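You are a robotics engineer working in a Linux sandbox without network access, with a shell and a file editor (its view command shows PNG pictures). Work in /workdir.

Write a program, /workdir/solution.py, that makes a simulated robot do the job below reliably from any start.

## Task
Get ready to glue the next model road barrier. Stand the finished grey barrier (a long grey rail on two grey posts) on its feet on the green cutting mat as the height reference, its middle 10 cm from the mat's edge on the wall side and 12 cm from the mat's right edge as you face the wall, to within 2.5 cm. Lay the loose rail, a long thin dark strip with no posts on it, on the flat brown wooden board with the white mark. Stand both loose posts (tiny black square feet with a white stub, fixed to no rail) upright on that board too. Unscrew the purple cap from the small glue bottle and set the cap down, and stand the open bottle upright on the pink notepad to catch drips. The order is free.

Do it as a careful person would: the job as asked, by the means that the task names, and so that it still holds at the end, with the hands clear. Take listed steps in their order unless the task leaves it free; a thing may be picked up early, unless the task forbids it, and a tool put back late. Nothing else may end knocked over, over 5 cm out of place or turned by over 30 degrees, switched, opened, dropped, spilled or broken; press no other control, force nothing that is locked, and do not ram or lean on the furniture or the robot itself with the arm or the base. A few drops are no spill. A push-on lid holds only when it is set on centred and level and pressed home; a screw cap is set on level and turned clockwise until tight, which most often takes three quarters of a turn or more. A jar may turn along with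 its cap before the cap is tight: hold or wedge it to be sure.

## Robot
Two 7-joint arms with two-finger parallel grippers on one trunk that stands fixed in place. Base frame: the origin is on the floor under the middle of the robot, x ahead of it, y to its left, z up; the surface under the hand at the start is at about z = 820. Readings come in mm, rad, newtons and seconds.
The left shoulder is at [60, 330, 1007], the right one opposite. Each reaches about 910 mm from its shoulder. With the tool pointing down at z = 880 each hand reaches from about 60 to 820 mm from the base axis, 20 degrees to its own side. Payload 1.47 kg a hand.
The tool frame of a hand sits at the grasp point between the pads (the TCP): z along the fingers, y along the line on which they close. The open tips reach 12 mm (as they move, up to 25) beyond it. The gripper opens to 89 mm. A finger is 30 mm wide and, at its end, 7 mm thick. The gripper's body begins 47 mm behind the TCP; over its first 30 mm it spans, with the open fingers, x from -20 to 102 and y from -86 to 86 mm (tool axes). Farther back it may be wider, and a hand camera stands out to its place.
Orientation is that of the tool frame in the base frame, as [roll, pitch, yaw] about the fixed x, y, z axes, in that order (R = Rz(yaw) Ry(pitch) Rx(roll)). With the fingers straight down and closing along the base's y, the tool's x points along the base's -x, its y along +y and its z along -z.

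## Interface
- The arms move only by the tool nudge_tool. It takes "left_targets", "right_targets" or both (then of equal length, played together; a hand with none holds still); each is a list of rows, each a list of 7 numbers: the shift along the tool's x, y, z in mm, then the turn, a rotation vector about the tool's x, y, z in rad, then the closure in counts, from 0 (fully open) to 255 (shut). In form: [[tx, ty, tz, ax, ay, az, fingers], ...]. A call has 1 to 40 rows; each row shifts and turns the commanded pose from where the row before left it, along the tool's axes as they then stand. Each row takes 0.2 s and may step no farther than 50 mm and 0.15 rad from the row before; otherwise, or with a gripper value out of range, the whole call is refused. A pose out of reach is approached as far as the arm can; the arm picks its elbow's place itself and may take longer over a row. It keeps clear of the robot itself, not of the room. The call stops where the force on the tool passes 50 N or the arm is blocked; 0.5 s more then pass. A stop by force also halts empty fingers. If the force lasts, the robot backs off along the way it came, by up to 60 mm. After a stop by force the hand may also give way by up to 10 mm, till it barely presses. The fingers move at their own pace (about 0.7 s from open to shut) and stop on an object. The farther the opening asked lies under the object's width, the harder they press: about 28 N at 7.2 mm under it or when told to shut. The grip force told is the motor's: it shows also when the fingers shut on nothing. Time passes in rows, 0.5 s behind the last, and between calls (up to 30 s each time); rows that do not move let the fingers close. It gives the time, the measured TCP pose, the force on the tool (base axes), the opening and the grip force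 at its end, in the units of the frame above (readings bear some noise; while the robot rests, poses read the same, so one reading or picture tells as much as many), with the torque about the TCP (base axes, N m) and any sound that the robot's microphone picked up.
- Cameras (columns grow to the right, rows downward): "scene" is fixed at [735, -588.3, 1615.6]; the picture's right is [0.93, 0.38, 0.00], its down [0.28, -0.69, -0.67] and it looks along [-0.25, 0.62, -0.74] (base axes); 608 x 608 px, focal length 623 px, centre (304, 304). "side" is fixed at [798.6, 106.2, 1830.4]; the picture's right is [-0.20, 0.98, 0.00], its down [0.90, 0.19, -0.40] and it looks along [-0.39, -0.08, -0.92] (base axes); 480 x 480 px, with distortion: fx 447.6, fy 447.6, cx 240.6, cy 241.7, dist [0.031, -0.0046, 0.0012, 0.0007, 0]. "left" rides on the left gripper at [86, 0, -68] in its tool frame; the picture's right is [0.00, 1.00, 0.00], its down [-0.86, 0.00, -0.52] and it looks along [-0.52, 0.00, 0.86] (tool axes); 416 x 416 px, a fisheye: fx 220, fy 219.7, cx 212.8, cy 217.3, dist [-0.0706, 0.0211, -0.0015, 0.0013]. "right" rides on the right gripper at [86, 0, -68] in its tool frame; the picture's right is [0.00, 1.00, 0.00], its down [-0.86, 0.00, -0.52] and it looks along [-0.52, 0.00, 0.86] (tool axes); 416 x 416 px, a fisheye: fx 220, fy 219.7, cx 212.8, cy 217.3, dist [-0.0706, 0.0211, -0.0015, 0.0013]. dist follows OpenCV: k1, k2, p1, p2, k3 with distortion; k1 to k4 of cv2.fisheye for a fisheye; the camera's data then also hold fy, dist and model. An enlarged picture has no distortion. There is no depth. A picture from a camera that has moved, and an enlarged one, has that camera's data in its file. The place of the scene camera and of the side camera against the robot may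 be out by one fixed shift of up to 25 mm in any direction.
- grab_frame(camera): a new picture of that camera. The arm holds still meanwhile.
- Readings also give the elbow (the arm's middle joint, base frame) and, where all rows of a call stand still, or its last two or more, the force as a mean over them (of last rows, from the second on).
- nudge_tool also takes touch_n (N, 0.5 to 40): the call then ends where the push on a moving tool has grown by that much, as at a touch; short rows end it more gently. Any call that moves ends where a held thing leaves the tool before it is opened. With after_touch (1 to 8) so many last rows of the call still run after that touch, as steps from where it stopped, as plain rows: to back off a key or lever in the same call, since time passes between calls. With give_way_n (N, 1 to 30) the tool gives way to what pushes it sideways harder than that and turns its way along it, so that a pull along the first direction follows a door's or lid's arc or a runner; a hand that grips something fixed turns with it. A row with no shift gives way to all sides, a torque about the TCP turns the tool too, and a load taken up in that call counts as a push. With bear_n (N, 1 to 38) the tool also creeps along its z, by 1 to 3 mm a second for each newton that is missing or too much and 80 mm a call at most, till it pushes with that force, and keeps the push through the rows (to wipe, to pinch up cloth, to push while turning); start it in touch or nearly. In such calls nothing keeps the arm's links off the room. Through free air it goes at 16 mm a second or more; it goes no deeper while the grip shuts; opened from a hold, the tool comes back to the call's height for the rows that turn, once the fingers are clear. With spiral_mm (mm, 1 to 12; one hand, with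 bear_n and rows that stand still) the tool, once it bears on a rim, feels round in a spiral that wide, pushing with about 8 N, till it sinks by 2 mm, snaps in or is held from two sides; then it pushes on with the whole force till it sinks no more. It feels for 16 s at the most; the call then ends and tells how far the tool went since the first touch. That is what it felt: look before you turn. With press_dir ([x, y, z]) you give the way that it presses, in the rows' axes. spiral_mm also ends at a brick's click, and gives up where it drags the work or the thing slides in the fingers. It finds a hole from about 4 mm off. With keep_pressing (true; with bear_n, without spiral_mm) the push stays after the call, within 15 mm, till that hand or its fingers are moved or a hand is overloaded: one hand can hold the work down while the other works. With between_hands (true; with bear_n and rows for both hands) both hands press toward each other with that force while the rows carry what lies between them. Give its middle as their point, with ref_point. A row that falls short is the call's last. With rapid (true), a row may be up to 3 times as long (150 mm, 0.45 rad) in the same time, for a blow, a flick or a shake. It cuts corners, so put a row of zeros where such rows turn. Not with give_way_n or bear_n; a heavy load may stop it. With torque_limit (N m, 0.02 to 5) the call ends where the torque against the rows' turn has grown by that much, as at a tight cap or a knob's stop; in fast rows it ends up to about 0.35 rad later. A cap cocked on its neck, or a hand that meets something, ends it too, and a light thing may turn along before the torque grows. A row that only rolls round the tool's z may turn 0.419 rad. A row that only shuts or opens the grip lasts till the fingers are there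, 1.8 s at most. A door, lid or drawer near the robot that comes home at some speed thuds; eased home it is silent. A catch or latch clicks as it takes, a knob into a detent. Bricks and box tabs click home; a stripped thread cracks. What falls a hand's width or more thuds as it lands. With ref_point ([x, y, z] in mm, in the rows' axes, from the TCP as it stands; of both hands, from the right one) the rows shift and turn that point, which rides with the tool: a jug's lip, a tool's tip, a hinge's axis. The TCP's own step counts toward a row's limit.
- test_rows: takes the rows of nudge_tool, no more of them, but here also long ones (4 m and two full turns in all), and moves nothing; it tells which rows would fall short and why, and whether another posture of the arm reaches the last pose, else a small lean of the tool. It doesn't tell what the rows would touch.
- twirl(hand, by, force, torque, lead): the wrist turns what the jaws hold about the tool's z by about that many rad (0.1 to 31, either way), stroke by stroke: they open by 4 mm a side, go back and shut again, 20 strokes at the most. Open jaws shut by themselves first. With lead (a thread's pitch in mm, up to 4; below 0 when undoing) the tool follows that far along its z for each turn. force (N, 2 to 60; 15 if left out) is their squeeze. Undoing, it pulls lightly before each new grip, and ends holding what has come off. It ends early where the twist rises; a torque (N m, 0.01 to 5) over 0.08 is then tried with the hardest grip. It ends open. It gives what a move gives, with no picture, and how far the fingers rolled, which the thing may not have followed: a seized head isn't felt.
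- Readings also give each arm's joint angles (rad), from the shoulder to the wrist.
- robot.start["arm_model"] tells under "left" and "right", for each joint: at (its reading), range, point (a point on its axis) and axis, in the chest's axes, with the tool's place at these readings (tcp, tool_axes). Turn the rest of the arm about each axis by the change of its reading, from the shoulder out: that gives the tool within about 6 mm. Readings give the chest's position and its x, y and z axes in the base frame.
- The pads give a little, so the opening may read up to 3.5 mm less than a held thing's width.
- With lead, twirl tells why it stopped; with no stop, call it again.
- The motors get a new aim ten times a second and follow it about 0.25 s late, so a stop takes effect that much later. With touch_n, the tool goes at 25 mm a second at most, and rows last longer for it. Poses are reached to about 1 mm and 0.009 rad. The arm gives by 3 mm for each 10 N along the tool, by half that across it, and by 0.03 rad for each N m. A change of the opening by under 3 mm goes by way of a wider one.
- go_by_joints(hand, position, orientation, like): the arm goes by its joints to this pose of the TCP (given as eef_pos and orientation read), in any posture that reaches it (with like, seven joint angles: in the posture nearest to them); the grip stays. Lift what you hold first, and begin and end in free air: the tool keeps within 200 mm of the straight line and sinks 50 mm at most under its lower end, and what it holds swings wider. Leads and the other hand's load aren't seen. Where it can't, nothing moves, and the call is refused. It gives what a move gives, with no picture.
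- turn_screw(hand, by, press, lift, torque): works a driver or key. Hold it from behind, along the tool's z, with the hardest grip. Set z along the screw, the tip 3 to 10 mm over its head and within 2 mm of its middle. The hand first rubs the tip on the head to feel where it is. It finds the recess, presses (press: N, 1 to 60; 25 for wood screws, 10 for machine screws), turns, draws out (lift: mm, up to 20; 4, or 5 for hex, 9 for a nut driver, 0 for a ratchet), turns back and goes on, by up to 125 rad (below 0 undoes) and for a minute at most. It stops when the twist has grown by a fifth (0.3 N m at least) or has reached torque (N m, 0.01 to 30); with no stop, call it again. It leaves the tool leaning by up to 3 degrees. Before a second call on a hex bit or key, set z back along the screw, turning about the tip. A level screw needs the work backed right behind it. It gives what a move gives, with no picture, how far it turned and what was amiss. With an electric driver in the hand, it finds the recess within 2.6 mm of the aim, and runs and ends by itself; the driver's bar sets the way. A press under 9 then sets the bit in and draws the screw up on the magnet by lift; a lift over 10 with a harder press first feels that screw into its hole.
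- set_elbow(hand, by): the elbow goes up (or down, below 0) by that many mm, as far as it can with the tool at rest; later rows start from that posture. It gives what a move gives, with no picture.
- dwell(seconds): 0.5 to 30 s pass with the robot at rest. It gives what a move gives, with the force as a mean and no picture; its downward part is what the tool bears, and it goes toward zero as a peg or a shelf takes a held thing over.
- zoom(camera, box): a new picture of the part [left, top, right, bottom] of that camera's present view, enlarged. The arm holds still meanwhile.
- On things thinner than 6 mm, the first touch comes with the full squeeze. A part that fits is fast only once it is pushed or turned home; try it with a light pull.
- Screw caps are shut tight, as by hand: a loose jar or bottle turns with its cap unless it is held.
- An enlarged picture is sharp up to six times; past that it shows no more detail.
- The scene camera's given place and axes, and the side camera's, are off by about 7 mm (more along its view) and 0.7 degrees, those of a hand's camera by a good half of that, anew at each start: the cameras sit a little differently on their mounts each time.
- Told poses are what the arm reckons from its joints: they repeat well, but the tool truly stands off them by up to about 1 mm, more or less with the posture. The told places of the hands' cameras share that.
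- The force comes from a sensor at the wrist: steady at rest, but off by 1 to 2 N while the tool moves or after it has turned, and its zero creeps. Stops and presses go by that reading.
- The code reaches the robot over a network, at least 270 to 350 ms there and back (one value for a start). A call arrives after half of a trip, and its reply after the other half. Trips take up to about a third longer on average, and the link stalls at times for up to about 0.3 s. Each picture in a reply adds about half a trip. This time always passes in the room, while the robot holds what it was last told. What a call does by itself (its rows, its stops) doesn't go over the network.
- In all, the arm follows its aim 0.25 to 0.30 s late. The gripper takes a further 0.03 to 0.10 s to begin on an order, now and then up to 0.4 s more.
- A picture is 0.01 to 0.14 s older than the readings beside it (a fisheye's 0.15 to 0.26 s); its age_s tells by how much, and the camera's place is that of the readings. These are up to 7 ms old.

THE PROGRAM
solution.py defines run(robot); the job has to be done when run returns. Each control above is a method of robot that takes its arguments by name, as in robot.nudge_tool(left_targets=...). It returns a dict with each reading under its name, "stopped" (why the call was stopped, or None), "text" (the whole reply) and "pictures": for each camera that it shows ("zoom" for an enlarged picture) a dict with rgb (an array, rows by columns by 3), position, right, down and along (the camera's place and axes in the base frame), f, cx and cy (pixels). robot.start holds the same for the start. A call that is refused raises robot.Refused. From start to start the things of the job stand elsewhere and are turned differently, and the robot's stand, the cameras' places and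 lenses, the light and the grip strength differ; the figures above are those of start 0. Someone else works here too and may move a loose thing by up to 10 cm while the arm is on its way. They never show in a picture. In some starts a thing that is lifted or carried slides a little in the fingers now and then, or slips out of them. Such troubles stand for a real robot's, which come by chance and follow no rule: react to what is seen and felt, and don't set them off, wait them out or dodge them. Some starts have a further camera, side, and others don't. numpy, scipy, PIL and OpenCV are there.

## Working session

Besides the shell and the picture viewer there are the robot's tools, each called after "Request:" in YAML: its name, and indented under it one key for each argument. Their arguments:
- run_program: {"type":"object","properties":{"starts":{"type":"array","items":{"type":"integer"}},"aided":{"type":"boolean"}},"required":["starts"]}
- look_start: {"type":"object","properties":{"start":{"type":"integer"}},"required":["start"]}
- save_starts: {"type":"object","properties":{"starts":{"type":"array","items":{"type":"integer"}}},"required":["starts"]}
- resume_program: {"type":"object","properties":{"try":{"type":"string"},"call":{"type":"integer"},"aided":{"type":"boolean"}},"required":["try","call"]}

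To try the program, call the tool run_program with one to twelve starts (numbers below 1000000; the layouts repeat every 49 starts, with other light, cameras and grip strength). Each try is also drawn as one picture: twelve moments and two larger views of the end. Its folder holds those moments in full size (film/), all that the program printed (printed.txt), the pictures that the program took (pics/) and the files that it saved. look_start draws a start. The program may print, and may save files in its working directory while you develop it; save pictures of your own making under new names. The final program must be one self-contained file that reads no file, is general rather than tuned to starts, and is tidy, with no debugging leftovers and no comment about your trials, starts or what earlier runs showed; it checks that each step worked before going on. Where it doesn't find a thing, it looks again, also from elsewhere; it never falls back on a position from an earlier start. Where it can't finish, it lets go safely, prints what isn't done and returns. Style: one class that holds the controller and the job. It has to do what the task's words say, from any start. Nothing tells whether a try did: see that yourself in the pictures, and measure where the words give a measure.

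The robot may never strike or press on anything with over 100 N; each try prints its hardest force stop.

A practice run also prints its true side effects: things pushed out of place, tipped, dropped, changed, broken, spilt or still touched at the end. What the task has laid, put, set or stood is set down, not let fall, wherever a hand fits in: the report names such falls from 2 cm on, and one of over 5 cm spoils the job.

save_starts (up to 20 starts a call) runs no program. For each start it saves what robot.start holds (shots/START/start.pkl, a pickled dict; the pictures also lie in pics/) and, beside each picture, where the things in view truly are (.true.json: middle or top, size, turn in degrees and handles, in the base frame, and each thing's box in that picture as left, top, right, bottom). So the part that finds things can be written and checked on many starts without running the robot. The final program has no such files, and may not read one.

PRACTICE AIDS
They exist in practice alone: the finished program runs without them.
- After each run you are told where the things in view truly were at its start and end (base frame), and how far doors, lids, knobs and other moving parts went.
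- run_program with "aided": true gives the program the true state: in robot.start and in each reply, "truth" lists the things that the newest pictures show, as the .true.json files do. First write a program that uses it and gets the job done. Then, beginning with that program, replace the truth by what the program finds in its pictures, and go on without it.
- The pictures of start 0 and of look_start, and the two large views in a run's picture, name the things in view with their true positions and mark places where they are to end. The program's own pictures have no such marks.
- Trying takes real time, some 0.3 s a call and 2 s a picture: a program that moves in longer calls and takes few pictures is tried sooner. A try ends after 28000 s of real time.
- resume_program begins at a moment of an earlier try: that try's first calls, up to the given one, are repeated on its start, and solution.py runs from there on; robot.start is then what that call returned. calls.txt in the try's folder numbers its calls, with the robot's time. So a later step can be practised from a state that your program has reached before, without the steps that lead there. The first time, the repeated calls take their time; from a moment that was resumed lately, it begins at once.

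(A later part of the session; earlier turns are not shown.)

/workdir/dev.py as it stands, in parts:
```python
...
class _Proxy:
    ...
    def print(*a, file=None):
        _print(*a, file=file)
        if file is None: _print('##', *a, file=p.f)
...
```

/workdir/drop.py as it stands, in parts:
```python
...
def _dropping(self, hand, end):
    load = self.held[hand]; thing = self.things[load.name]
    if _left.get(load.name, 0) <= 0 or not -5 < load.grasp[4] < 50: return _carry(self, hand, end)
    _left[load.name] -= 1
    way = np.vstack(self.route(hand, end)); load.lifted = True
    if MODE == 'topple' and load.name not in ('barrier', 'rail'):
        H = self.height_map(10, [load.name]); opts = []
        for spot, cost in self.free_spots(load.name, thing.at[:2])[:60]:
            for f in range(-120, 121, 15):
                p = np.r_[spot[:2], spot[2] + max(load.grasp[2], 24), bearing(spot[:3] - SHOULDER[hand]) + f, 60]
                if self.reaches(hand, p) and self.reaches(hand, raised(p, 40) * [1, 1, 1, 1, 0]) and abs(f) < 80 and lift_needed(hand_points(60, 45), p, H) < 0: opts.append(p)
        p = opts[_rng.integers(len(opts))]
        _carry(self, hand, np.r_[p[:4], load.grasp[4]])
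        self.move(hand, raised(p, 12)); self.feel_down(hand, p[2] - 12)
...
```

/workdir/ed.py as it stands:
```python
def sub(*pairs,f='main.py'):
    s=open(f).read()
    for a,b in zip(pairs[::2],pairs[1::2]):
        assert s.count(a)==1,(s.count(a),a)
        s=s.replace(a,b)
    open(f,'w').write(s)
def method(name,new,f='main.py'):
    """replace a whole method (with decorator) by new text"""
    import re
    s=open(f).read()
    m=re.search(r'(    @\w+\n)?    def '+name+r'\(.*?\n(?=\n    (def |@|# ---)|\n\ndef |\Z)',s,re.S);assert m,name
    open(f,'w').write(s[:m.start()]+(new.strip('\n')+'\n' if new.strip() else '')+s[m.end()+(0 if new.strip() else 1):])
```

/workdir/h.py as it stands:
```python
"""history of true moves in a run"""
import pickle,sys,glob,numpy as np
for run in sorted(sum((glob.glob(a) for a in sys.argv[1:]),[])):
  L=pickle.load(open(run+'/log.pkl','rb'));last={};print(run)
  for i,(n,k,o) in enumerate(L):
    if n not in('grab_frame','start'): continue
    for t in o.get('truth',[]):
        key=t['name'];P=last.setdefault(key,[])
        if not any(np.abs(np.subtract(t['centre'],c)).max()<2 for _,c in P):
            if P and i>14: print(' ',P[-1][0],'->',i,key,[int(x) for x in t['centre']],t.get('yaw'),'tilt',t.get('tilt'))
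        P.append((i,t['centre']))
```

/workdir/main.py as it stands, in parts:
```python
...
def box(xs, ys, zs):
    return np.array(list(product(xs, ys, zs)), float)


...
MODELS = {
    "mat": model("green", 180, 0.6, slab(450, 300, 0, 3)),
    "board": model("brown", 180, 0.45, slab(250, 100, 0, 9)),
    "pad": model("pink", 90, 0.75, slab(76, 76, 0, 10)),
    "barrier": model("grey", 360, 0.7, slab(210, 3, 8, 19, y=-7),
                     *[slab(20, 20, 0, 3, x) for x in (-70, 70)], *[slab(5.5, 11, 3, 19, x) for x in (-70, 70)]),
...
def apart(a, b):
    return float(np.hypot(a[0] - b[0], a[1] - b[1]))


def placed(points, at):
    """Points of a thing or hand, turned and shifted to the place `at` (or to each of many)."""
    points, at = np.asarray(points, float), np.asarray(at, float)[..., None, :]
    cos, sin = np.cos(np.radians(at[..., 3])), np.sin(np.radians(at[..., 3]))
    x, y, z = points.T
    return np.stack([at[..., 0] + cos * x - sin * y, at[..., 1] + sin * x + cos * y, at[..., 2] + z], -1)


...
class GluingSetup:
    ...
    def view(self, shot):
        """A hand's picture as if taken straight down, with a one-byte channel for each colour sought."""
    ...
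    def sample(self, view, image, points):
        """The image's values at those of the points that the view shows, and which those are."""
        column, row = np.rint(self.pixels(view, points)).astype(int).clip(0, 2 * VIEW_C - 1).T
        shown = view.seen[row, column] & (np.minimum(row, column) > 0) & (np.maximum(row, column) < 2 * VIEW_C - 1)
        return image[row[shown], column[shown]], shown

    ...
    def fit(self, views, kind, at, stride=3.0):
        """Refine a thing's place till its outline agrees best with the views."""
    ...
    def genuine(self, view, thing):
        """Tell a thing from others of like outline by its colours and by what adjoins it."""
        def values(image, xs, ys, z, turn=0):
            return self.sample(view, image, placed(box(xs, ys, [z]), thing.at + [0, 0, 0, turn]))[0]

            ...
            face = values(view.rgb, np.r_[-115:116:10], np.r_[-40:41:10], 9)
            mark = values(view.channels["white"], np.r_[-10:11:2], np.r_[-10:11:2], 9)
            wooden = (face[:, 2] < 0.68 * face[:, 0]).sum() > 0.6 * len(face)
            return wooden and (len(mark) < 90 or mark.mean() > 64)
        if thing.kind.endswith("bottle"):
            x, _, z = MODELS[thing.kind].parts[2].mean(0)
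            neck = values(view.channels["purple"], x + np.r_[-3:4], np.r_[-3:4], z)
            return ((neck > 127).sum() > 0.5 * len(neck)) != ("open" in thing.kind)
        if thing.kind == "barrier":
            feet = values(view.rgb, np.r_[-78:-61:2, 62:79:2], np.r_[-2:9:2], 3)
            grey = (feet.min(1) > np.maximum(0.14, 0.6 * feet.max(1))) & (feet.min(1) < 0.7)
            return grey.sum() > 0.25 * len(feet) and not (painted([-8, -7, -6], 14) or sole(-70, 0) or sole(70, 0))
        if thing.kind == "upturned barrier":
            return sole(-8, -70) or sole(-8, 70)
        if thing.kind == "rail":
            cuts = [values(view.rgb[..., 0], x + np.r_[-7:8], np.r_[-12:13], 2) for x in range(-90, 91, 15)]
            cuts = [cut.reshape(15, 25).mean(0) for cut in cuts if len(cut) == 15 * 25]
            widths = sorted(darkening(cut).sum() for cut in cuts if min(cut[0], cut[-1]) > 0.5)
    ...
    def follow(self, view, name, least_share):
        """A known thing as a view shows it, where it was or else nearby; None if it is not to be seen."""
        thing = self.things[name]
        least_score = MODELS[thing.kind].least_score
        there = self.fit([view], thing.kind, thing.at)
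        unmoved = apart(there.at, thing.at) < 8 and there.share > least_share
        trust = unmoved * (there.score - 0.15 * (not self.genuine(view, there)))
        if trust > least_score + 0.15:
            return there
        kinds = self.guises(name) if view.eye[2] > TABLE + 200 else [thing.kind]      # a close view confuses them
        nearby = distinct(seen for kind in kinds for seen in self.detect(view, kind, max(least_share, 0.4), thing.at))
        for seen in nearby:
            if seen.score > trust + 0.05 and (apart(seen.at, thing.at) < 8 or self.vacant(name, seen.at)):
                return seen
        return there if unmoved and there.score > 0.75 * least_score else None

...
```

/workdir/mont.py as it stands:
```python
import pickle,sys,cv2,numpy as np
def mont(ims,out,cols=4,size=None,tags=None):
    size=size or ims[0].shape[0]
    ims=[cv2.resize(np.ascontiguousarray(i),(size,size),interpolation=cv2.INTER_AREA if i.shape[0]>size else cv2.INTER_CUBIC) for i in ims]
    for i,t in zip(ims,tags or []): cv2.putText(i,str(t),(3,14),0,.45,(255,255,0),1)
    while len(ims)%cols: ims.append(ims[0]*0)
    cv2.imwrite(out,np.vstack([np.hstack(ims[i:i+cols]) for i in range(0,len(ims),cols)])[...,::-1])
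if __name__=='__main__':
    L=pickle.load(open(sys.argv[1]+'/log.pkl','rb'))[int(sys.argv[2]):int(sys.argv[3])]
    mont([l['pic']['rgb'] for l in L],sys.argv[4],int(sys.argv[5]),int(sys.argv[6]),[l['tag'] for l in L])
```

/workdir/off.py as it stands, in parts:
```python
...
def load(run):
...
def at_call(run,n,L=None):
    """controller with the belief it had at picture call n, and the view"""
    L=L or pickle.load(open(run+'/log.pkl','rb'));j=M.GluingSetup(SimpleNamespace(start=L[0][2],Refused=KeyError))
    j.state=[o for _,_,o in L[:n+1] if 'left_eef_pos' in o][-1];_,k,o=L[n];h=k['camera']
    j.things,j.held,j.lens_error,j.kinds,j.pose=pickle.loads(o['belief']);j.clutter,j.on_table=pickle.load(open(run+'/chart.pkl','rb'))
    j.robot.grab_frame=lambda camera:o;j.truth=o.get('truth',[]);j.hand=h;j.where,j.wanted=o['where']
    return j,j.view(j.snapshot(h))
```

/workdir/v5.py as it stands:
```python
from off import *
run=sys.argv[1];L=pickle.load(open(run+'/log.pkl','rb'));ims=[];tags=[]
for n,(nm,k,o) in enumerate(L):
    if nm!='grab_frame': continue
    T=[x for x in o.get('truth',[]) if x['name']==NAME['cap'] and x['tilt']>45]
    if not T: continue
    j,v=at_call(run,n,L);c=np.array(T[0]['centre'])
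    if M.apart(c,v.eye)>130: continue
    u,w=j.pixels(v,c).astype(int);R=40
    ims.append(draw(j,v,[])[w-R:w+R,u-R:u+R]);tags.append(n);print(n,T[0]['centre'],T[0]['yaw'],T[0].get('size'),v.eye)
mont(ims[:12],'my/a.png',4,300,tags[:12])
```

```bash
cd /workdir && python3 h.py 'runs/021_*' | head -20; sed -n 1,82p runs/021_start59/trace.txt | cut -c1-150 | grep -v -E "park|set_elbow"
```

```text
runs/021_start59
  12 -> 27 grey model barrier [488, -283, 829] 149.0 tilt 93
  29 -> 43 grey model barrier [490, -281, 829] 151.0 tilt 0
  45 -> 54 grey model barrier [481, -220, 829] 152.0 tilt 0
  56 -> 99 super glue cap [462, -95, 830] -61.0 tilt 90
  101 -> 114 super glue cap [467, -80, 836] -104.0 tilt 180
  118 -> 128 super glue bottle [565, -497, 892] -63.0 tilt 0
  128 -> 134 super glue bottle [566, -497, 872] -63.0 tilt 0
  148 -> 156 barrier rail [492, 101, 854] -93.0 tilt 0
  156 -> 162 barrier rail [492, 102, 831] -93.0 tilt 0
  176 -> 176 barrier post [537, 21, 859] 29.0 tilt 0
  182 -> 182 barrier post [537, 21, 838] 28.0 tilt 0
  188 -> 198 barrier post [546, 179, 858] 27.0 tilt 1
  198 -> 204 barrier post [548, 178, 838] 27.0 tilt 0
  206 -> 206 blue model barrier [965, 140, 829] -90.0 tilt 0
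  212 -> 220 grey model barrier [815, -105, 852] -170.0 tilt 0
  220 -> 226 grey model barrier [815, -105, 832] -170.0 tilt 0
1 92 barrier fly<hover r 16  [693.2, -32.5, 959.7, 25.3, 14.9] F [0.1, -0.1, 0.1] w 88.7 0.1  
2 barrier grab_frame right glance<find
3 96 barrier fly<hover r 8  [602.8, -204.5, 960.1, 13.2, 14.8] F [0.0, 0.0, -0.1] w 88.7 0.1  
4 barrier grab_frame right glance<find
5 104 barrier fly<take_hold r 22  [563.6, -289.3, 883.2, 149.2, -25.0] F [0.2, 0.1, 0.4] w 88.7 0.0  
6 barrier grab_frame right glance<take_hold
## Trouble: the barrier is no longer under the hand
9 114 barrier fly<hover r 9  [541.0, -241.3, 959.3, 10.7, 14.7] F [0.1, 0.3, -0.1] w 88.7 0.1  
10 barrier grab_frame right glance<find
11 122 barrier fly<take_hold r 23  [564.3, -289.5, 882.7, 148.9, -24.6] F [-0.2, 0.4, 0.3] w 88.7 0.0  
12 barrier grab_frame right glance<take_hold
13 124 barrier close_on<take_hold r 1  [564.3, -291.9, 883.3, 146.1, -25.1] F [0.0, -0.2, 0.3] w 88.7 0.1  
14 125 barrier grip<close_on r 2  [564.1, -291.5, 883.1, 146.1, -25.1] F [-0.3, 0.1, 0.2] w 33.7 0.1  
15 128 barrier close_on<take_hold r 9 T [564.1, -291.4, 838.6, 146.2, -25.1] F [0.1, 0.0, 0.1] w 33.7 0.0  
16 129 barrier grip<close_on r 2  [564.0, -291.4, 838.0, 146.1, -25.1] F [0.0, -0.2, 0.4] w 19.6 28.2  
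17 131 barrier carry<_dropping r 3  [564.0, -291.1, 861.6, 146.2, -25.1] F [-0.2, -0.2, -0.2] w 19.6 27.6  
18 136 barrier carry<_dropping r 22  [424.1, -309.1, 956.9, 105.8, -25.2] F [0.1, 0.1, -0.7] w 19.6 27.7  
19 140 barrier carry<_dropping r 12  [423.2, -254.0, 857.4, 60.2, -25.1] F [0.3, 0.7, -0.6] w 19.6 27.8  
20 143 barrier set_aside<find_upright r 13  [423.3, -254.1, 877.7, 60.1, 65.2] F [0.3, -0.2, -0.6] w 19.6 28.2  
21 145 barrier set_down<set_aside r 7 T [423.1, -253.6, 858.0, 60.2, 65.1] F [-0.1, 0.2, -0.1] w 19.6 28.2  
22 151 barrier feel_down<set_down r 26 T [423.6, -253.8, 838.5, 60.1, 65.1] F [-0.1, -0.5, 0.5] w 19.6 28.4 stopped in row 23 (right hand): touch 
23 152 barrier feel_down<set_down r 7 T [423.5, -253.8, 838.4, 60.1, 64.9] F [0.2, -0.2, 0.4] w 19.6 27.7 stopped in row 3 (right hand): touch 
24 154 barrier grip<set_down r 2  [423.5, -253.8, 838.4, 60.2, 64.9] F [0.1, -0.1, 0.0] w 34.0 0.1  
25 155 barrier set_down<set_aside r 4  [422.9, -253.9, 875.0, 60.1, 64.9] F [0.1, 0.5, -0.1] w 34.0 0.0  
26 159 barrier fly<hover r 12  [423.8, -294.4, 959.1, 5.8, 15.2] F [0.1, 0.3, -0.2] w 88.7 0.0  
27 barrier grab_frame right glance<find
28 163 barrier fly<take_hold r 11  [426.4, -247.2, 885.4, 59.0, -24.7] F [-0.1, 0.6, -0.3] w 88.7 0.1  
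29 barrier grab_frame right glance<take_hold
30 165 barrier close_on<take_hold r 1  [428.0, -246.5, 885.8, 59.0, -25.1] F [-0.1, 0.6, -0.1] w 88.7 0.1  
31 167 barrier grip<close_on r 2  [428.0, -246.7, 885.8, 59.0, -25.1] F [-0.3, 0.5, 0.0] w 33.7 0.0  
32 169 barrier close_on<take_hold r 9 T [428.0, -245.9, 841.6, 59.0, -25.2] F [0.1, -0.2, -0.1] w 33.7 0.1  
33 171 barrier grip<close_on r 2  [428.1, -246.1, 841.8, 59.0, -25.1] F [0.1, 0.0, -0.1] w 19.6 28.4  
34 172 barrier carry<_dropping r 1  [427.7, -246.1, 850.0, 58.9, -25.1] F [0.0, 0.2, 0.0] w 19.6 27.8  
35 174 barrier carry<_dropping r 3  [424.6, -253.5, 849.5, 59.7, -25.2] F [-0.1, 0.0, -0.1] w 19.6 28.0  
36 177 barrier set_aside<find_upright r 13  [424.8, -252.9, 870.4, 59.7, 64.8] F [0.3, -0.8, -0.4] w 19.6 27.7  
37 185 barrier feel_down<set_down r 34 T [424.9, -253.3, 838.3, 59.8, 65.2] F [0.1, -0.4, 0.5] w 19.6 27.6 stopped in row 34 (right hand): touch 
38 186 barrier feel_down<set_down r 4 T [424.7, -253.2, 838.3, 59.8, 65.2] F [0.0, -0.1, 0.2] w 19.6 27.9 stopped in row 3 (right hand): touch 
39 188 barrier grip<set_down r 2  [424.7, -253.1, 838.3, 59.8, 65.2] F [0.0, 0.0, 0.1] w 20.4 0.1  
40 189 barrier set_down<set_aside r 3  [423.5, -252.8, 873.0, 59.8, 65.1] F [0.2, -0.2, -0.1] w 20.4 0.1  
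41 193 barrier fly<hover r 12  [423.5, -293.5, 960.6, 5.8, 15.0] F [0.2, 0.4, -0.3] w 88.7 0.0  
43 barrier grab_frame right glance<find
44 199 barrier fly<take_hold r 7  [492.8, -273.8, 885.3, -29.1, 25.3] F [0.0, 0.1, 0.2] w 88.7 0.2  
45 barrier grab_frame right glance<take_hold
46 201 barrier close_on<take_hold r 1  [493.4, -273.7, 885.2, -28.9, 24.7] F [0.1, 0.5, -0.3] w 88.7 0.1  
47 202 barrier grip<close_on r 2  [492.8, -274.2, 885.2, -29.0, 24.7] F [0.0, 0.2, 0.0] w 19.6 0.1  
48 205 barrier close_on<take_hold r 10 T [493.3, -273.5, 839.7, -28.9, 24.7] F [0.1, -0.2, 0.1] w 19.6 0.0  
49 207 barrier grip<close_on r 2  [492.9, -274.8, 839.8, -28.9, 24.7] F [0.2, 0.1, 0.2] w 0.0 22.7  
50 208 barrier grip<close_on r 2  [493.0, -273.5, 840.0, -28.9, 24.7] F [0.2, 0.1, 0.0] w 20.1 0.1  
## Trouble: the fingers missed the barrier
53 215 cap fly<hover r 9  [472.4, -180.6, 959.7, 19.8, 14.8] F [-0.2, -0.1, 0.2] w 88.7 0.1  
54 cap grab_frame right glance<find
55 221 cap fly<take_hold r 14  [530.0, -159.7, 894.8, 84.9, 59.8] F [0.0, -0.1, 0.1] w 88.7 0.1  
56 cap grab_frame right glance<take_hold
57 223 cap close_on<take_hold r 1  [528.7, -159.6, 894.5, 84.9, 59.7] F [0.0, -0.2, 0.2] w 88.7 0.0  
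58 224 cap grip<close_on r 2  [528.7, -159.8, 894.3, 85.4, 60.1] F [0.2, -0.4, -0.1] w 45.2 0.0  
59 227 cap close_on<take_hold r 9 T [528.8, -159.5, 849.7, 85.4, 60.1] F [-0.1, 0.1, 0.4] w 45.2 0.0  
60 229 cap grip<close_on r 2  [528.6, -159.6, 849.8, 85.4, 60.1] F [-0.2, 0.2, 0.4] w 26.9 28.3  
61 234 cap open_bottle<settle l 21  [529.9, -158.9, 941.3, -130.0, 28.0] F [0.7, -0.5, 0.3] w 88.7 0.0  
62 235 cap close_on<unscrew l 1  [529.1, -160.1, 941.0, -130.0, 28.1] F [0.8, -0.5, 0.2] w 88.7 0.0  
63 237 cap grip<close_on l 2  [529.2, -160.0, 941.1, -130.0, 28.1] F [0.8, -0.3, -0.2] w 33.7 0.0  
64 240 cap close_on<unscrew l 10 T [528.6, -160.4, 896.0, -130.1, 28.1] F [0.1, -0.4, 0.6] w 33.7 0.2  
65 241 cap grip<close_on l 2  [528.7, -160.2, 896.3, -130.0, 28.1] F [-0.2, -0.2, 0.5] w 20.4 28.1  
66 246 cap unscrew<open_bottle l 17  [528.8, -159.8, 897.5, -45.0, 28.3] F [0.7, -3.8, 2.5] w 20.4 28.0  
67 247 cap grip<unscrew l 2  [528.2, -160.1, 896.2, -45.0, 28.1] F [0.6, -2.6, -0.1] w 34.3 0.1  
68 250 cap unscrew<open_bottle l 12  [528.2, -159.5, 896.0, -130.2, 28.0] F [0.1, -0.4, 0.4] w 34.3 0.0  
69 252 cap grip<unscrew l 2  [528.3, -159.6, 895.7, -130.1, 28.0] F [0.8, -0.7, 0.6] w 20.1 28.2  
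70 256 cap unscrew<open_bottle l 17  [528.2, -159.3, 896.9, -45.0, 28.5] F [2.6, -3.4, 1.3] w 20.1 28.2  
71 258 cap grip<unscrew l 2  [527.2, -159.2, 895.8, -45.1, 28.0] F [0.5, -2.5, -0.4] w 34.3 0.0  
72 261 cap unscrew<open_bottle l 12  [527.9, -158.8, 896.1, -130.2, 27.8] F [-0.1, -0.2, 0.7] w 34.3 0.0  
73 263 cap grip<unscrew l 2  [528.4, -158.8, 896.1, -130.1, 27.8] F [2.0, -1.4, 0.3] w 20.1 28.0  
74 267 cap unscrew<open_bottle l 17  [527.6, -158.7, 897.1, -45.1, 28.4] F [3.2, -3.8, 0.8] w 20.1 27.7  
75 269 cap grip<unscrew l 2  [526.6, -158.3, 896.4, -45.1, 28.2] F [0.3, -2.5, -0.2] w 34.3 0.0  
76 272 cap unscrew<open_bottle l 12  [526.5, -157.7, 895.9, -130.3, 27.8] F [-0.1, -0.9, 0.4] w 34.3 0.0  
77 273 cap grip<unscrew l 2  [528.0, -157.4, 896.1, -130.2, 27.8] F [2.6, -1.7, 0.0] w 20.4 27.9  
78 278 cap unscrew<open_bottle l 17  [527.0, -158.2, 897.1, -45.4, 28.5] F [3.2, -3.9, 0.0] w 20.4 27.2  
79 280 cap unscrew<open_bottle l 7 T [526.8, -157.6, 902.9, -45.4, 28.3] F [-0.2, -0.1, 0.2] w 20.4 27.9  
80 283 cap carry<_dropping l 6  [525.9, -157.5, 1027.4, -45.0, 28.2] F [-0.4, -0.9, -0.1] w 20.4 28.0  
```

```bash
cd /workdir && sed -i "s/ and x\['tilt'\]>45\]/ and x['centre'][2]<860]/" v5.py && python3 - <<'E'
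s=open('v5.py').read()
s=s.replace("run=sys.argv[1];L=pickle.load(open(run+'/log.pkl','rb'));ims=[];tags=[]\nfor n,(nm,k,o) in enumerate(L):","ims=[];tags=[]\nfor run,L,n,(nm,k,o) in ((r,L,n,x) for r in sys.argv[1:] for L in [pickle.load(open(r+'/log.pkl','rb'))] for n,x in enumerate(L)):")
open('v5.py','w').write(s)
E
python3 v5.py runs/021_start59 runs/020_start59 runs/020_start55
```

```text
99 [462.0, -95.0, 830.0] -61.0 [20.0, 20.0, 32.0] [ 535.4 -156.5 1066.3]
101 [462.0, -95.0, 830.0] -61.0 [20.0, 20.0, 32.0] [568.8 -30.9 922. ]
114 [467.0, -80.0, 836.0] -104.0 [20.0, 20.0, 32.0] [ 455.1  -76.9 1066.8]
156 [467.0, -80.0, 836.0] -104.0 [20.0, 20.0, 32.0] [481.5 -18.5 959.6]
166 [467.0, -80.0, 836.0] -104.0 [20.0, 20.0, 32.0] [ 378.2  -62.5 1065.3]
168 [467.0, -80.0, 836.0] -104.0 [20.0, 20.0, 32.0] [449.1 -12.6 966.3]
182 [467.0, -80.0, 836.0] -104.0 [20.0, 20.0, 32.0] [ 540.7   25.4 1067. ]
188 [467.0, -80.0, 836.0] -104.0 [20.0, 20.0, 32.0] [398.1 -51.6 960.4]
230 [467.0, -80.0, 836.0] -104.0 [20.0, 20.0, 32.0] [ 470.5  -74.8 1066.8]
93 [529.0, -78.0, 836.0] -78.0 [20.0, 20.0, 32.0] [ 536.6  -76.4 1066.7]
97 [529.0, -78.0, 836.0] -78.0 [20.0, 20.0, 32.0] [ 606.3 -113.   990.8]
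113 [529.0, -78.0, 836.0] -78.0 [20.0, 20.0, 32.0] [ 490.5 -173.5 1067. ]
146 [529.0, -78.0, 836.0] -78.0 [20.0, 20.0, 32.0] [481.8 -18.3 960.8]
158 [529.0, -78.0, 836.0] -78.0 [20.0, 20.0, 32.0] [449.8 -13.  968.8]
180 [529.0, -78.0, 836.0] -78.0 [20.0, 20.0, 32.0] [ 425.7  -60.  1066.4]
184 [529.0, -78.0, 836.0] -78.0 [20.0, 20.0, 32.0] [501.  -63.4 962. ]
211 [529.0, -78.0, 836.0] -78.0 [20.0, 20.0, 32.0] [ 453.2 -107.2  962. ]
232 [529.0, -78.0, 836.0] -78.0 [20.0, 20.0, 32.0] [ 505.  -166.3 1067.3]
252 [529.0, -78.0, 836.0] -78.0 [20.0, 20.0, 32.0] [ 504.9 -157.9 1068.3]
256 [529.0, -78.0, 836.0] -78.0 [20.0, 20.0, 32.0] [548.6 -77.3 990.9]
280 [529.0, -78.0, 836.0] -78.0 [20.0, 20.0, 32.0] [ 472.4  -79.2 1067.9]
282 [529.0, -78.0, 836.0] -78.0 [20.0, 20.0, 32.0] [563.3 -99.  968.6]
298 [529.0, -78.0, 836.0] -78.0 [20.0, 20.0, 32.0] [ 540.1   25.  1066.9]
94 [451.0, -78.0, 836.0] -173.0 [20.0, 20.0, 32.0] [ 453.8  -77.8 1055. ]
115 [450.0, -74.0, 836.0] -173.0 [20.0, 20.0, 32.0] [ 535.6 -158.7 1055.7]
117 [450.0, -74.0, 836.0] -173.0 [20.0, 20.0, 32.0] [ 453.5 -108.6  915.5]
169 [450.0, -74.0, 836.0] -173.0 [20.0, 20.0, 32.0] [515.8 -26.2 963.1]
181 [450.0, -74.0, 836.0] -173.0 [20.0, 20.0, 32.0] [451.8  -1.1 964.5]
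201 [450.0, -74.0, 836.0] -173.0 [20.0, 20.0, 32.0] [ 420.    47.3 1061.8]
203 [450.0, -74.0, 836.0] -173.0 [20.0, 20.0, 32.0] [470.9 -23.7 964.7]
```

View /workdir/my/a.png

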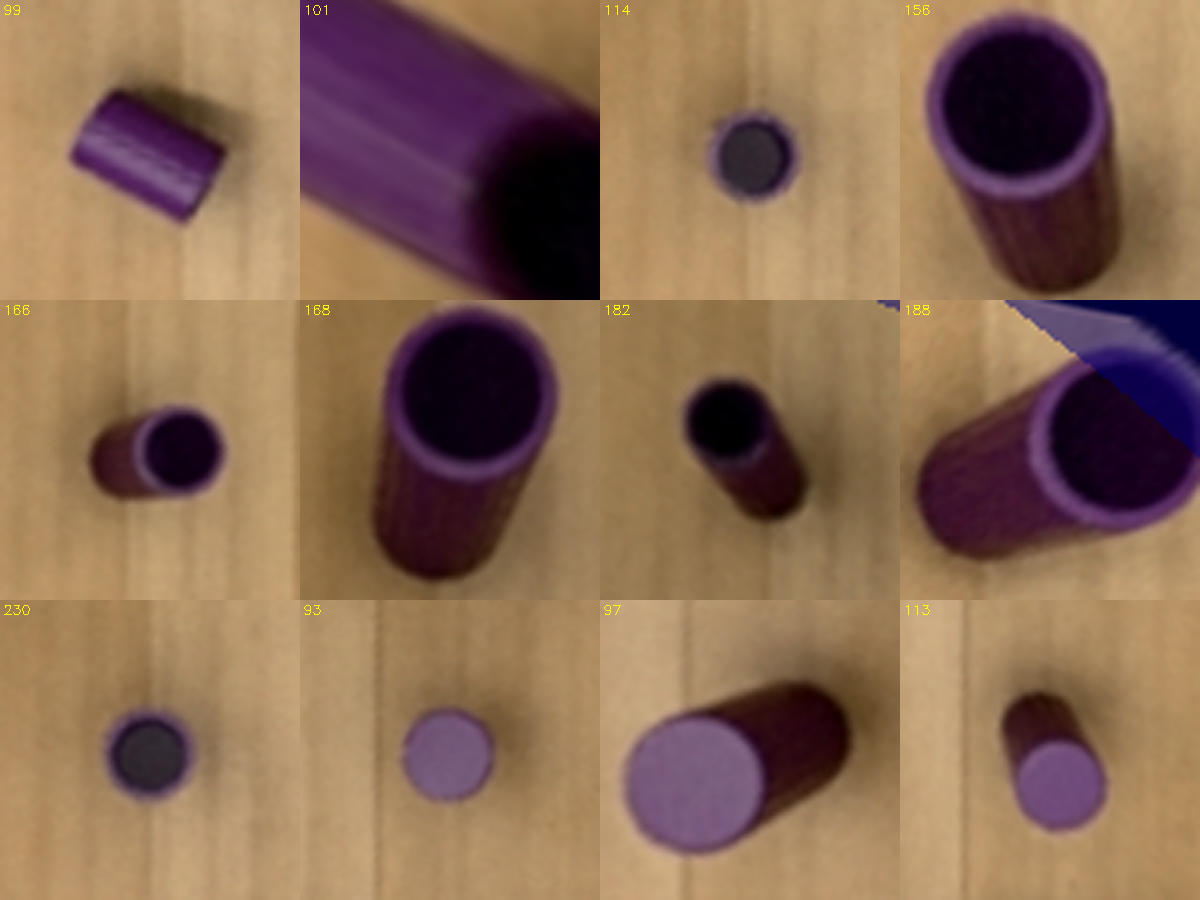

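```bash
cd /workdir && python3 - <<'E'
from ed import *
sub('''        if thing.kind == "barrier":
            feet''','''        if thing.kind == "fallen cap":
            top = values(view.rgb[..., 0], [MODELS[thing.kind].parts[0][:, 0].max()], np.r_[-3:4], 10)
            return (top < 0.08).sum() < 4
        if thing.kind == "barrier":
            feet''',
'''        unmoved = apart(there.at, thing.at) < 8 and there.share > least_share
''','''        if thing.kind == "fallen cap" and not self.genuine(view, there):
            # What was taken for its top is its dark mouth.
            middle = placed(MODELS[thing.kind].parts[0], there.at).mean(0)
            there.at += [*(2 * (middle - there.at[:3])[:2]), 0, 180]
        unmoved = apart(there.at, thing.at) < 8 and there.share > least_share
''')
E
python3 - <<'E'
from off import *
run='runs/021_start59'
for n in(99,101):
    j,v=at_call(run,n);t=j.things['cap'];print(t.kind,t.at)
    f=j.fit([v],'fallen cap',t.at) if n==101 else j.follow(v,'cap',.35)
    print(f,j.sample(v,v.rgb[...,0],M.placed(M.box([19.2],np.r_[-3:4],[10]),f.at))[0].round(2).tolist())
    print(j.follow(v,'cap',.35))
E
```

```text
cap [468.  -96.  820.   28.8]
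namespace(kind='fallen cap', at=array([458.9, -96.4, 820. ,  30.1]), score=np.float64(0.9558460232569413), share=np.float64(1.0)) [0.5799999833106995, 0.5199999809265137, 0.5400000214576721, 0.5, 0.6000000238418579, 0.5400000214576721, 0.5]
namespace(kind='fallen cap', at=array([458.9, -96.4, 820. ,  30.1]), score=np.float64(0.9558460232569413), share=np.float64(1.0))
fallen cap [458.9 -96.4 820.   30.1]
namespace(kind='fallen cap', at=array([457.8, -97.1, 820. ,  27.9]), score=np.float64(0.9294154774715815), share=np.float64(0.8263184909534197)) [0.019999999552965164, 0.019999999552965164, 0.019999999552965164, 0.019999999552965164, 0.019999999552965164, 0.029999999329447746, 0.009999999776482582]
namespace(kind='fallen cap', at=array([463.4, -94.1, 820. , 207.9]), score=np.float64(0.9294154774715815), share=np.float64(0.8263184909534197))
```

```bash
cd /workdir && sed -i "s/if MODE == 'topple' and load.name not in ('barrier', 'rail'):/if MODE == 'topple' and load.name not in ('barrier', 'rail') or load.name == 'cap' and _rng.random() < .5:/" drop.py && (cat main.py; echo "DROPS={'barrier':1,'bottle':1,'first post':1,'second post':1,'cap':1,'rail':1};MODE='any'"; cat drop.py dev.py) > solution.py
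```

```text
(no output)
```

Request:
run_program:
  starts: [69,70,71,72,73,74]
  aided: true

```text
start 69: the program ran to its end; ended at 623 s after 310 calls; force stops 0; side effects: none; picture: runs/022_start69/film.png
truly, at the start (base frame, mm): grey model barrier middle [304.0, -140.0, 829.0], turned -90.0 degrees; cutting mat middle [665.0, 100.0, 821.0], turned -90.0 degrees; barrier rail middle [330.0, 380.0, 852.0], turned -90.0 degrees; diorama base board middle [393.0, 121.0, 824.0], turned -96.0 degrees; super glue bottle middle [430.0, -60.0, 862.0], turned -90.0 degrees; sticky notes middle [386.0, -369.0, 825.0], turned 127.0 degrees; barrier post middle [269.0, 169.0, 829.0], turned 177.0 degrees; barrier post middle [297.0, 19.0, 829.0], turned -34.0 degrees; super glue cap middle [430.0, -60.0, 892.0], turned -90.0 degrees; sanding block middle [330.0, 380.0, 835.0], turned 0.0 degrees; glued barrier rail middle [640.0, 159.0, 836.0], turned -106.0 degrees; glued barrier post middle [630.0, 91.0, 832.0], turned -100.0 degrees; pigment dish middle [550.0, -190.0, 826.0], turned -90.0 degrees; glued barrier post middle [666.0, 225.0, 832.0], turned -106.0 degrees; primer spray button middle [580.0, -485.0, 972.0], slid to -0.0 (shut 0.0, open 3.0); pencil middle [640.0, 365.0, 824.0], turned 2.0 degrees
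truly, at the end (base frame, mm): grey model barrier middle [715.0, -7.0, 832.0], turned -110.0 degrees; cutting mat middle [665.0, 100.0, 821.0], turned -90.0 degrees; barrier rail middle [338.0, 283.0, 840.0], turned -92.0 degrees; diorama base board middle [393.0, 121.0, 824.0], turned -96.0 degrees; super glue bottle middle [389.0, -370.0, 872.0], turned -66.0 degrees; sticky notes middle [386.0, -369.0, 825.0], turned 127.0 degrees; barrier post middle [425.0, 197.0, 838.0], turned 164.0 degrees; barrier post middle [384.0, 203.0, 838.0], turned -35.0 degrees; primer spray button middle [580.0, -485.0, 972.0], slid to -0.0 (shut 0.0, open 3.0); sanding block middle [330.0, 380.0, 835.0], turned 0.0 degrees; primer can middle [580.0, -485.0, 891.0], turned -90.0 degrees; scouring sponge middle [580.0, -380.0, 836.0]; rusty model barrier middle [550.0, 560.0, 829.0], turned -90.0 degrees; pencil middle [640.0, 365.0, 824.0], turned 2.0 degrees; pigment dish middle [550.0, -190.0, 826.0], turned -90.0 degrees; black pigment brush middle [630.0, -295.0, 825.0], turned 0.0 degrees
truly, parts that move: primer spray button slides from 0 (shut) to 3 (open) mm: -0 at the start, -0 to -0 on the way, -0 at the end; height gauge head slides from 0 (shut) to 95 (open) mm: 60 at the start, 60 to 60 on the way, 60 at the end
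Trouble: test drop barrier
Trouble: test drop cap
Trouble: test drop bottle
Trouble: test drop rail
Trouble: the fingers missed the rail
Trouble: test drop first post
Trouble: test drop second post
Trouble: no hand can take the rail to its place
Trouble: no hand can take the rail to its place
Trouble: no hand can take the rail to its place
Trouble: no hand can take the rail to its place
Trouble: no hand can take the rail to its place
Trouble: no hand can take the rail to its place
Not seen in its place: rail

start 70: the program ran to its end; ended at 767 s after 346 calls; force stops 0; side effects: none; picture: runs/022_start70/film.png
truly, at the start (base frame, mm): grey model barrier middle [425.0, -154.0, 829.0], turned -90.0 degrees; cutting mat middle [815.0, 0.0, 821.0], turned -90.0 degrees; barrier rail middle [480.0, 280.0, 852.0], turned -90.0 degrees; diorama base board middle [601.0, 111.0, 824.0], turned 91.0 degrees; super glue bottle middle [580.0, -160.0, 862.0], turned -90.0 degrees; sticky notes middle [571.0, -241.0, 825.0], turned 139.0 degrees; barrier post middle [426.0, 84.0, 829.0], turned 9.0 degrees; barrier post middle [499.0, -66.0, 829.0], turned -30.0 degrees; super glue cap middle [580.0, -160.0, 892.0], turned -90.0 degrees; sanding block middle [480.0, 280.0, 835.0], turned 0.0 degrees
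truly, at the end (base frame, mm): grey model barrier middle [866.0, -106.0, 832.0], turned -170.0 degrees; cutting mat middle [815.0, 0.0, 821.0], turned -90.0 degrees; barrier rail middle [573.0, 112.0, 831.0], turned -88.0 degrees; diorama base board middle [601.0, 111.0, 824.0], turned 91.0 degrees; super glue bottle middle [572.0, -241.0, 872.0], turned 177.0 degrees; sticky notes middle [571.0, -241.0, 825.0], turned 139.0 degrees; barrier post middle [625.0, 30.0, 838.0], turned -2.0 degrees; barrier post middle [618.0, 190.0, 838.0], turned -30.0 degrees; sanding block middle [480.0, 280.0, 835.0], turned 0.0 degrees; super glue cap middle [493.0, -178.0, 836.0], turned -139.0 degrees; rusty model barrier middle [700.0, 460.0, 829.0], turned -90.0 degrees; primer spray button middle [730.0, -585.0, 972.0], slid to -0.0 (shut 0.0, open 3.0); pigment dish middle [700.0, -290.0, 826.0], turned -90.0 degrees; scouring sponge middle [730.0, -480.0, 836.0]; primer can middle [730.0, -585.0, 891.0], turned -90.0 degrees
truly, parts that move: primer spray button slides from 0 (shut) to 3 (open) mm: -0 at the start, -0 to -0 on the way, -0 at the end; height gauge head slides from 0 (shut) to 95 (open) mm: 60 at the start, 60 to 60 on the way, 60 at the end
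Trouble: test drop barrier
Trouble: the barrier has slid down in the fingers
Trouble: test drop cap
Trouble: the cap is not where it was
Trouble: test drop bottle
Trouble: the bottle is not where it was
Trouble: test drop rail
Trouble: test drop first post
Trouble: test drop second post
Everything is in its place.

start 71: the program ran to its end; ended at 757 s after 375 calls; force stops 0; side effects: none; picture: runs/022_start71/film.png
truly, at the start (base frame, mm): grey model barrier middle [377.0, -290.0, 829.0], turned -90.0 degrees; cutting mat middle [715.0, 0.0, 821.0], turned -90.0 degrees; barrier rail middle [380.0, 280.0, 852.0], turned -90.0 degrees; diorama base board middle [490.0, 50.0, 824.0], turned -90.0 degrees; super glue bottle middle [480.0, -160.0, 862.0], turned -90.0 degrees; sticky notes middle [461.0, -515.0, 825.0], turned 45.0 degrees; barrier post middle [352.0, 31.0, 829.0], turned -24.0 degrees; barrier post middle [342.0, -38.0, 829.0], turned -23.0 degrees; primer spray button middle [630.0, -585.0, 972.0], slid to -0.0 (shut 0.0, open 3.0); scouring sponge middle [630.0, -480.0, 836.0]; primer can middle [630.0, -585.0, 891.0], turned -90.0 degrees; super glue cap middle [480.0, -160.0, 892.0], turned -90.0 degrees; pigment dish middle [600.0, -290.0, 826.0], turned -90.0 degrees; black pigment brush middle [680.0, -395.0, 825.0], turned 0.0 degrees; sanding block middle [380.0, 280.0, 835.0], turned 0.0 degrees; red paint brush middle [680.0, -360.0, 825.0], turned 0.0 degrees
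truly, at the end (base frame, mm): grey model barrier middle [761.0, -103.0, 832.0], turned -160.0 degrees; cutting mat middle [715.0, 0.0, 821.0], turned -90.0 degrees; barrier rail middle [414.0, 176.0, 839.0], turned -91.0 degrees; diorama base board middle [490.0, 50.0, 824.0], turned -90.0 degrees; super glue bottle middle [464.0, -514.0, 872.0], turned -95.0 degrees; sticky notes middle [461.0, -515.0, 825.0], turned 45.0 degrees; barrier post middle [472.0, -31.0, 838.0], turned -30.0 degrees; barrier post middle [513.0, 129.0, 838.0], turned -30.0 degrees; sanding block middle [380.0, 280.0, 835.0], turned 0.0 degrees; rusty model barrier middle [600.0, 460.0, 829.0], turned -90.0 degrees; primer spray button middle [630.0, -585.0, 972.0], slid to -0.0 (shut 0.0, open 3.0); pigment dish middle [600.0, -290.0, 826.0], turned -90.0 degrees; scouring sponge middle [630.0, -480.0, 836.0]; primer can middle [630.0, -585.0, 891.0], turned -90.0 degrees; super glue cap middle [355.0, -98.0, 836.0], turned 178.0 degrees; black pigment brush middle [680.0, -395.0, 825.0], turned 0.0 degrees
truly, parts that move: primer spray button slides from 0 (shut) to 3 (open) mm: -0 at the start, -0 to -0 on the way, -0 at the end; height gauge head slides from 0 (shut) to 95 (open) mm: 60 at the start, 60 to 60 on the way, 60 at the end
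Trouble: test drop barrier
Trouble: the barrier slipped out of the fingers
Trouble: test topple cap
Trouble: the left hand fell short of its aim
Trouble: the left hand fell short of its aim
Trouble: the left hand fell short of its aim
Trouble: test drop rail
Trouble: the fingers met something on their way to the rail
Trouble: test drop first post
Trouble: the second post is not where it was
Trouble: test drop second post
Trouble: the cap is not where it was
Trouble: test drop bottle
Trouble: no hand can take the rail to its place
Trouble: no hand can take the rail to its place
Trouble: no hand can take the rail to its place
Trouble: no hand can take the rail to its place
Trouble: no hand can take the rail to its place
Trouble: no hand can take the rail to its place
Not seen in its place: rail

start 72: the program ran to its end; ended at 838 s after 405 calls; force stops 0; side effects: super glue tipped; super glue/cap tipped; picture: runs/022_start72/film.png
truly, at the start (base frame, mm): grey model barrier middle [422.0, -259.0, 829.0], turned -90.0 degrees; cutting mat middle [765.0, 0.0, 821.0], turned -90.0 degrees; barrier rail middle [430.0, 280.0, 852.0], turned -90.0 degrees; diorama base board middle [553.0, 68.0, 824.0], turned 90.0 degrees; super glue bottle middle [530.0, -160.0, 862.0], turned -90.0 degrees; sticky notes middle [544.0, -451.0, 825.0], turned -12.0 degrees; barrier post middle [395.0, 53.0, 829.0], turned -60.0 degrees; barrier post middle [360.0, -53.0, 829.0], turned -58.0 degrees; super glue cap middle [530.0, -160.0, 892.0], turned -90.0 degrees; pigment dish middle [650.0, -290.0, 826.0], turned -90.0 degrees; sanding block middle [430.0, 280.0, 835.0], turned 0.0 degrees; brown paint dish middle [740.0, -290.0, 826.0], turned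 -90.0 degrees
truly, at the end (base frame, mm): grey model barrier middle [817.0, -108.0, 832.0], turned 20.0 degrees; cutting mat middle [765.0, 0.0, 821.0], turned -90.0 degrees; barrier rail middle [480.0, 178.0, 840.0], turned -87.0 degrees; diorama base board middle [553.0, 68.0, 824.0], turned 90.0 degrees; super glue bottle middle [569.0, -430.0, 843.0], turned -175.0 degrees; sticky notes middle [544.0, -451.0, 825.0], turned -12.0 degrees; barrier post middle [570.0, 147.0, 838.0], turned -29.0 degrees; barrier post middle [536.0, -14.0, 838.0], turned -59.0 degrees; sanding block middle [431.0, 280.0, 835.0], turned 0.0 degrees; rusty model barrier middle [650.0, 460.0, 829.0], turned -90.0 degrees; primer spray button middle [680.0, -585.0, 972.0], slid to -0.0 (shut 0.0, open 3.0); pigment dish middle [650.0, -290.0, 826.0], turned -90.0 degrees; super glue cap middle [512.0, -138.0, 830.0], turned 167.0 degrees; scouring sponge middle [680.0, -480.0, 836.0]; primer can middle [680.0, -585.0, 891.0], turned -90.0 degrees; black pigment brush middle [730.0, -395.0, 825.0], turned 0.0 degrees
truly, parts that move: primer spray button slides from 0 (shut) to 3 (open) mm: -0 at the start, -0 to -0 on the way, -0 at the end; height gauge head slides from 0 (shut) to 95 (open) mm: 60 at the start, 60 to 60 on the way, 60 at the end
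Trouble: the fingers missed the barrier
Trouble: test drop barrier
Trouble: test drop cap
Trouble: no hand can take the cap to its place
Trouble: test drop bottle
Trouble: the bottle is not where it was
Trouble: test drop rail
Trouble: the fingers met something on their way to the rail
Trouble: test drop first post
Trouble: test drop second post
Trouble: the bottle is not where it was
Trouble: the bottle is not where it was
Trouble: the bottle is not where it was
Trouble: the bottle is not where it was
Trouble: no hand can take the rail to its place
Trouble: no hand can take the rail to its place
Trouble: the bottle is not where it was
Trouble: the bottle is not where it was
Trouble: the bottle is not where it was
Trouble: the bottle is not where it was
Trouble: no hand can take the rail to its place
Trouble: no hand can take the rail to its place
Trouble: the bottle is not where it was
Trouble: the bottle is not where it was
Trouble: the bottle is not where it was
Trouble: the bottle is not where it was
Trouble: no hand can take the rail to its place
Trouble: no hand can take the rail to its place
Not seen in its place: cap, bottle, rail

start 73: the program ran to its end; ended at 628 s after 296 calls; force stops 0; side effects: rail tipped; picture: runs/022_start73/film.png
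truly, at the start (base frame, mm): grey model barrier middle [404.0, -125.0, 829.0], turned -90.0 degrees; cutting mat middle [765.0, 50.0, 821.0], turned -90.0 degrees; barrier rail middle [430.0, 330.0, 852.0], turned -90.0 degrees; diorama base board middle [532.0, 123.0, 824.0], turned 93.0 degrees; super glue bottle middle [530.0, -110.0, 862.0], turned -90.0 degrees; sticky notes middle [456.0, -383.0, 825.0], turned 47.0 degrees; barrier post middle [379.0, 146.0, 829.0], turned -169.0 degrees; barrier post middle [451.0, 75.0, 829.0], turned 43.0 degrees; super glue cap middle [530.0, -110.0, 892.0], turned -90.0 degrees; sanding block middle [430.0, 330.0, 835.0], turned 0.0 degrees; pigment dish middle [650.0, -240.0, 826.0], turned -90.0 degrees
truly, at the end (base frame, mm): grey model barrier middle [813.0, -55.0, 832.0], turned -150.0 degrees; cutting mat middle [765.0, 50.0, 821.0], turned -90.0 degrees; barrier rail middle [505.0, 121.0, 831.0], turned -85.0 degrees; diorama base board middle [530.0, 124.0, 824.0], turned 94.0 degrees; super glue bottle middle [457.0, -384.0, 872.0], turned -57.0 degrees; sticky notes middle [456.0, -383.0, 825.0], turned 47.0 degrees; barrier post middle [557.0, 47.0, 838.0], turned 152.0 degrees; barrier post middle [548.0, 206.0, 838.0], turned 64.0 degrees; sanding block middle [428.0, 330.0, 835.0], turned -1.0 degrees; primer spray button middle [680.0, -535.0, 972.0], slid to -0.0 (shut 0.0, open 3.0); rusty model barrier middle [650.0, 510.0, 829.0], turned -90.0 degrees; primer can middle [680.0, -535.0, 891.0], turned -90.0 degrees; scouring sponge middle [680.0, -430.0, 836.0]; pigment dish middle [650.0, -240.0, 826.0], turned -90.0 degrees; super glue cap middle [450.0, -88.0, 836.0], turned 115.0 degrees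; black pigment brush middle [730.0, -345.0, 825.0], turned 0.0 degrees
truly, parts that move: primer spray button slides from 0 (shut) to 3 (open) mm: -0 at the start, -0 to -0 on the way, -0 at the end; height gauge head slides from 0 (shut) to 95 (open) mm: 60 at the start, 60 to 60 on the way, 60 at the end
Trouble: test drop barrier
Trouble: test topple cap
Trouble: the cap is not where it was
Trouble: test drop bottle
Trouble: test drop rail
Trouble: test drop first post
Trouble: test drop second post
Everything is in its place.

start 74: the program ran to its end; ended at 627 s after 285 calls; force stops 0; side effects: none; picture: runs/022_start74/film.png
truly, at the start (base frame, mm): grey model barrier middle [324.0, -88.0, 829.0], turned -90.0 degrees; cutting mat middle [715.0, -50.0, 821.0], turned -90.0 degrees; barrier rail middle [380.0, 230.0, 852.0], turned -90.0 degrees; diorama base board middle [490.0, 0.0, 824.0], turned -90.0 degrees; super glue bottle middle [480.0, -210.0, 862.0], turned -90.0 degrees; sticky notes middle [430.0, -398.0, 825.0], turned 170.0 degrees; barrier post middle [353.0, 54.0, 829.0], turned -139.0 degrees; barrier post middle [377.0, -38.0, 829.0], turned 62.0 degrees; super glue cap middle [480.0, -210.0, 892.0], turned -90.0 degrees; sanding block middle [380.0, 230.0, 835.0], turned 0.0 degrees
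truly, at the end (base frame, mm): grey model barrier middle [766.0, -153.0, 832.0], turned -110.0 degrees; cutting mat middle [715.0, -50.0, 821.0], turned -90.0 degrees; barrier rail middle [521.0, -9.0, 831.0], turned -91.0 degrees; diorama base board middle [490.0, 0.0, 824.0], turned -90.0 degrees; super glue bottle middle [430.0, -398.0, 872.0], turned 50.0 degrees; sticky notes middle [430.0, -398.0, 825.0], turned 170.0 degrees; barrier post middle [353.0, 54.0, 829.0], turned -139.0 degrees; barrier post middle [474.0, -80.0, 838.0], turned 61.0 degrees; sanding block middle [379.0, 233.0, 835.0], turned 2.0 degrees; rusty model barrier middle [600.0, 410.0, 829.0], turned -90.0 degrees; pigment dish middle [600.0, -340.0, 826.0], turned -90.0 degrees; super glue cap middle [423.0, -161.0, 836.0], turned -172.0 degrees; scouring sponge middle [630.0, -530.0, 836.0]; primer can middle [630.0, -635.0, 891.0], turned -90.0 degrees; red paint brush middle [680.0, -410.0, 825.0], turned 0.0 degrees; black pigment brush middle [680.0, -445.0, 825.0], turned 0.0 degrees
truly, parts that move: primer spray button slides from 0 (shut) to 3 (open) mm: -0 at the start, -0 to -0 on the way, -0 at the end; height gauge head slides from 0 (shut) to 95 (open) mm: 60 at the start, 60 to 60 on the way, 60 at the end
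Trouble: the barrier is not where it was
Trouble: test drop barrier
Trouble: test drop cap
Trouble: test drop bottle
Trouble: test drop rail
Trouble: test drop first post
Trouble: no hand can take the second post to its place
Trouble: no hand can take the second post to its place
Trouble: no hand can take the second post to its place
Trouble: no hand can take the second post to its place
Trouble: no hand can take the second post to its place
Trouble: no hand can take the second post to its place
Trouble: no hand can take the second post to its place
Trouble: no hand can take the second post to its place
Not seen in its place: second post
```

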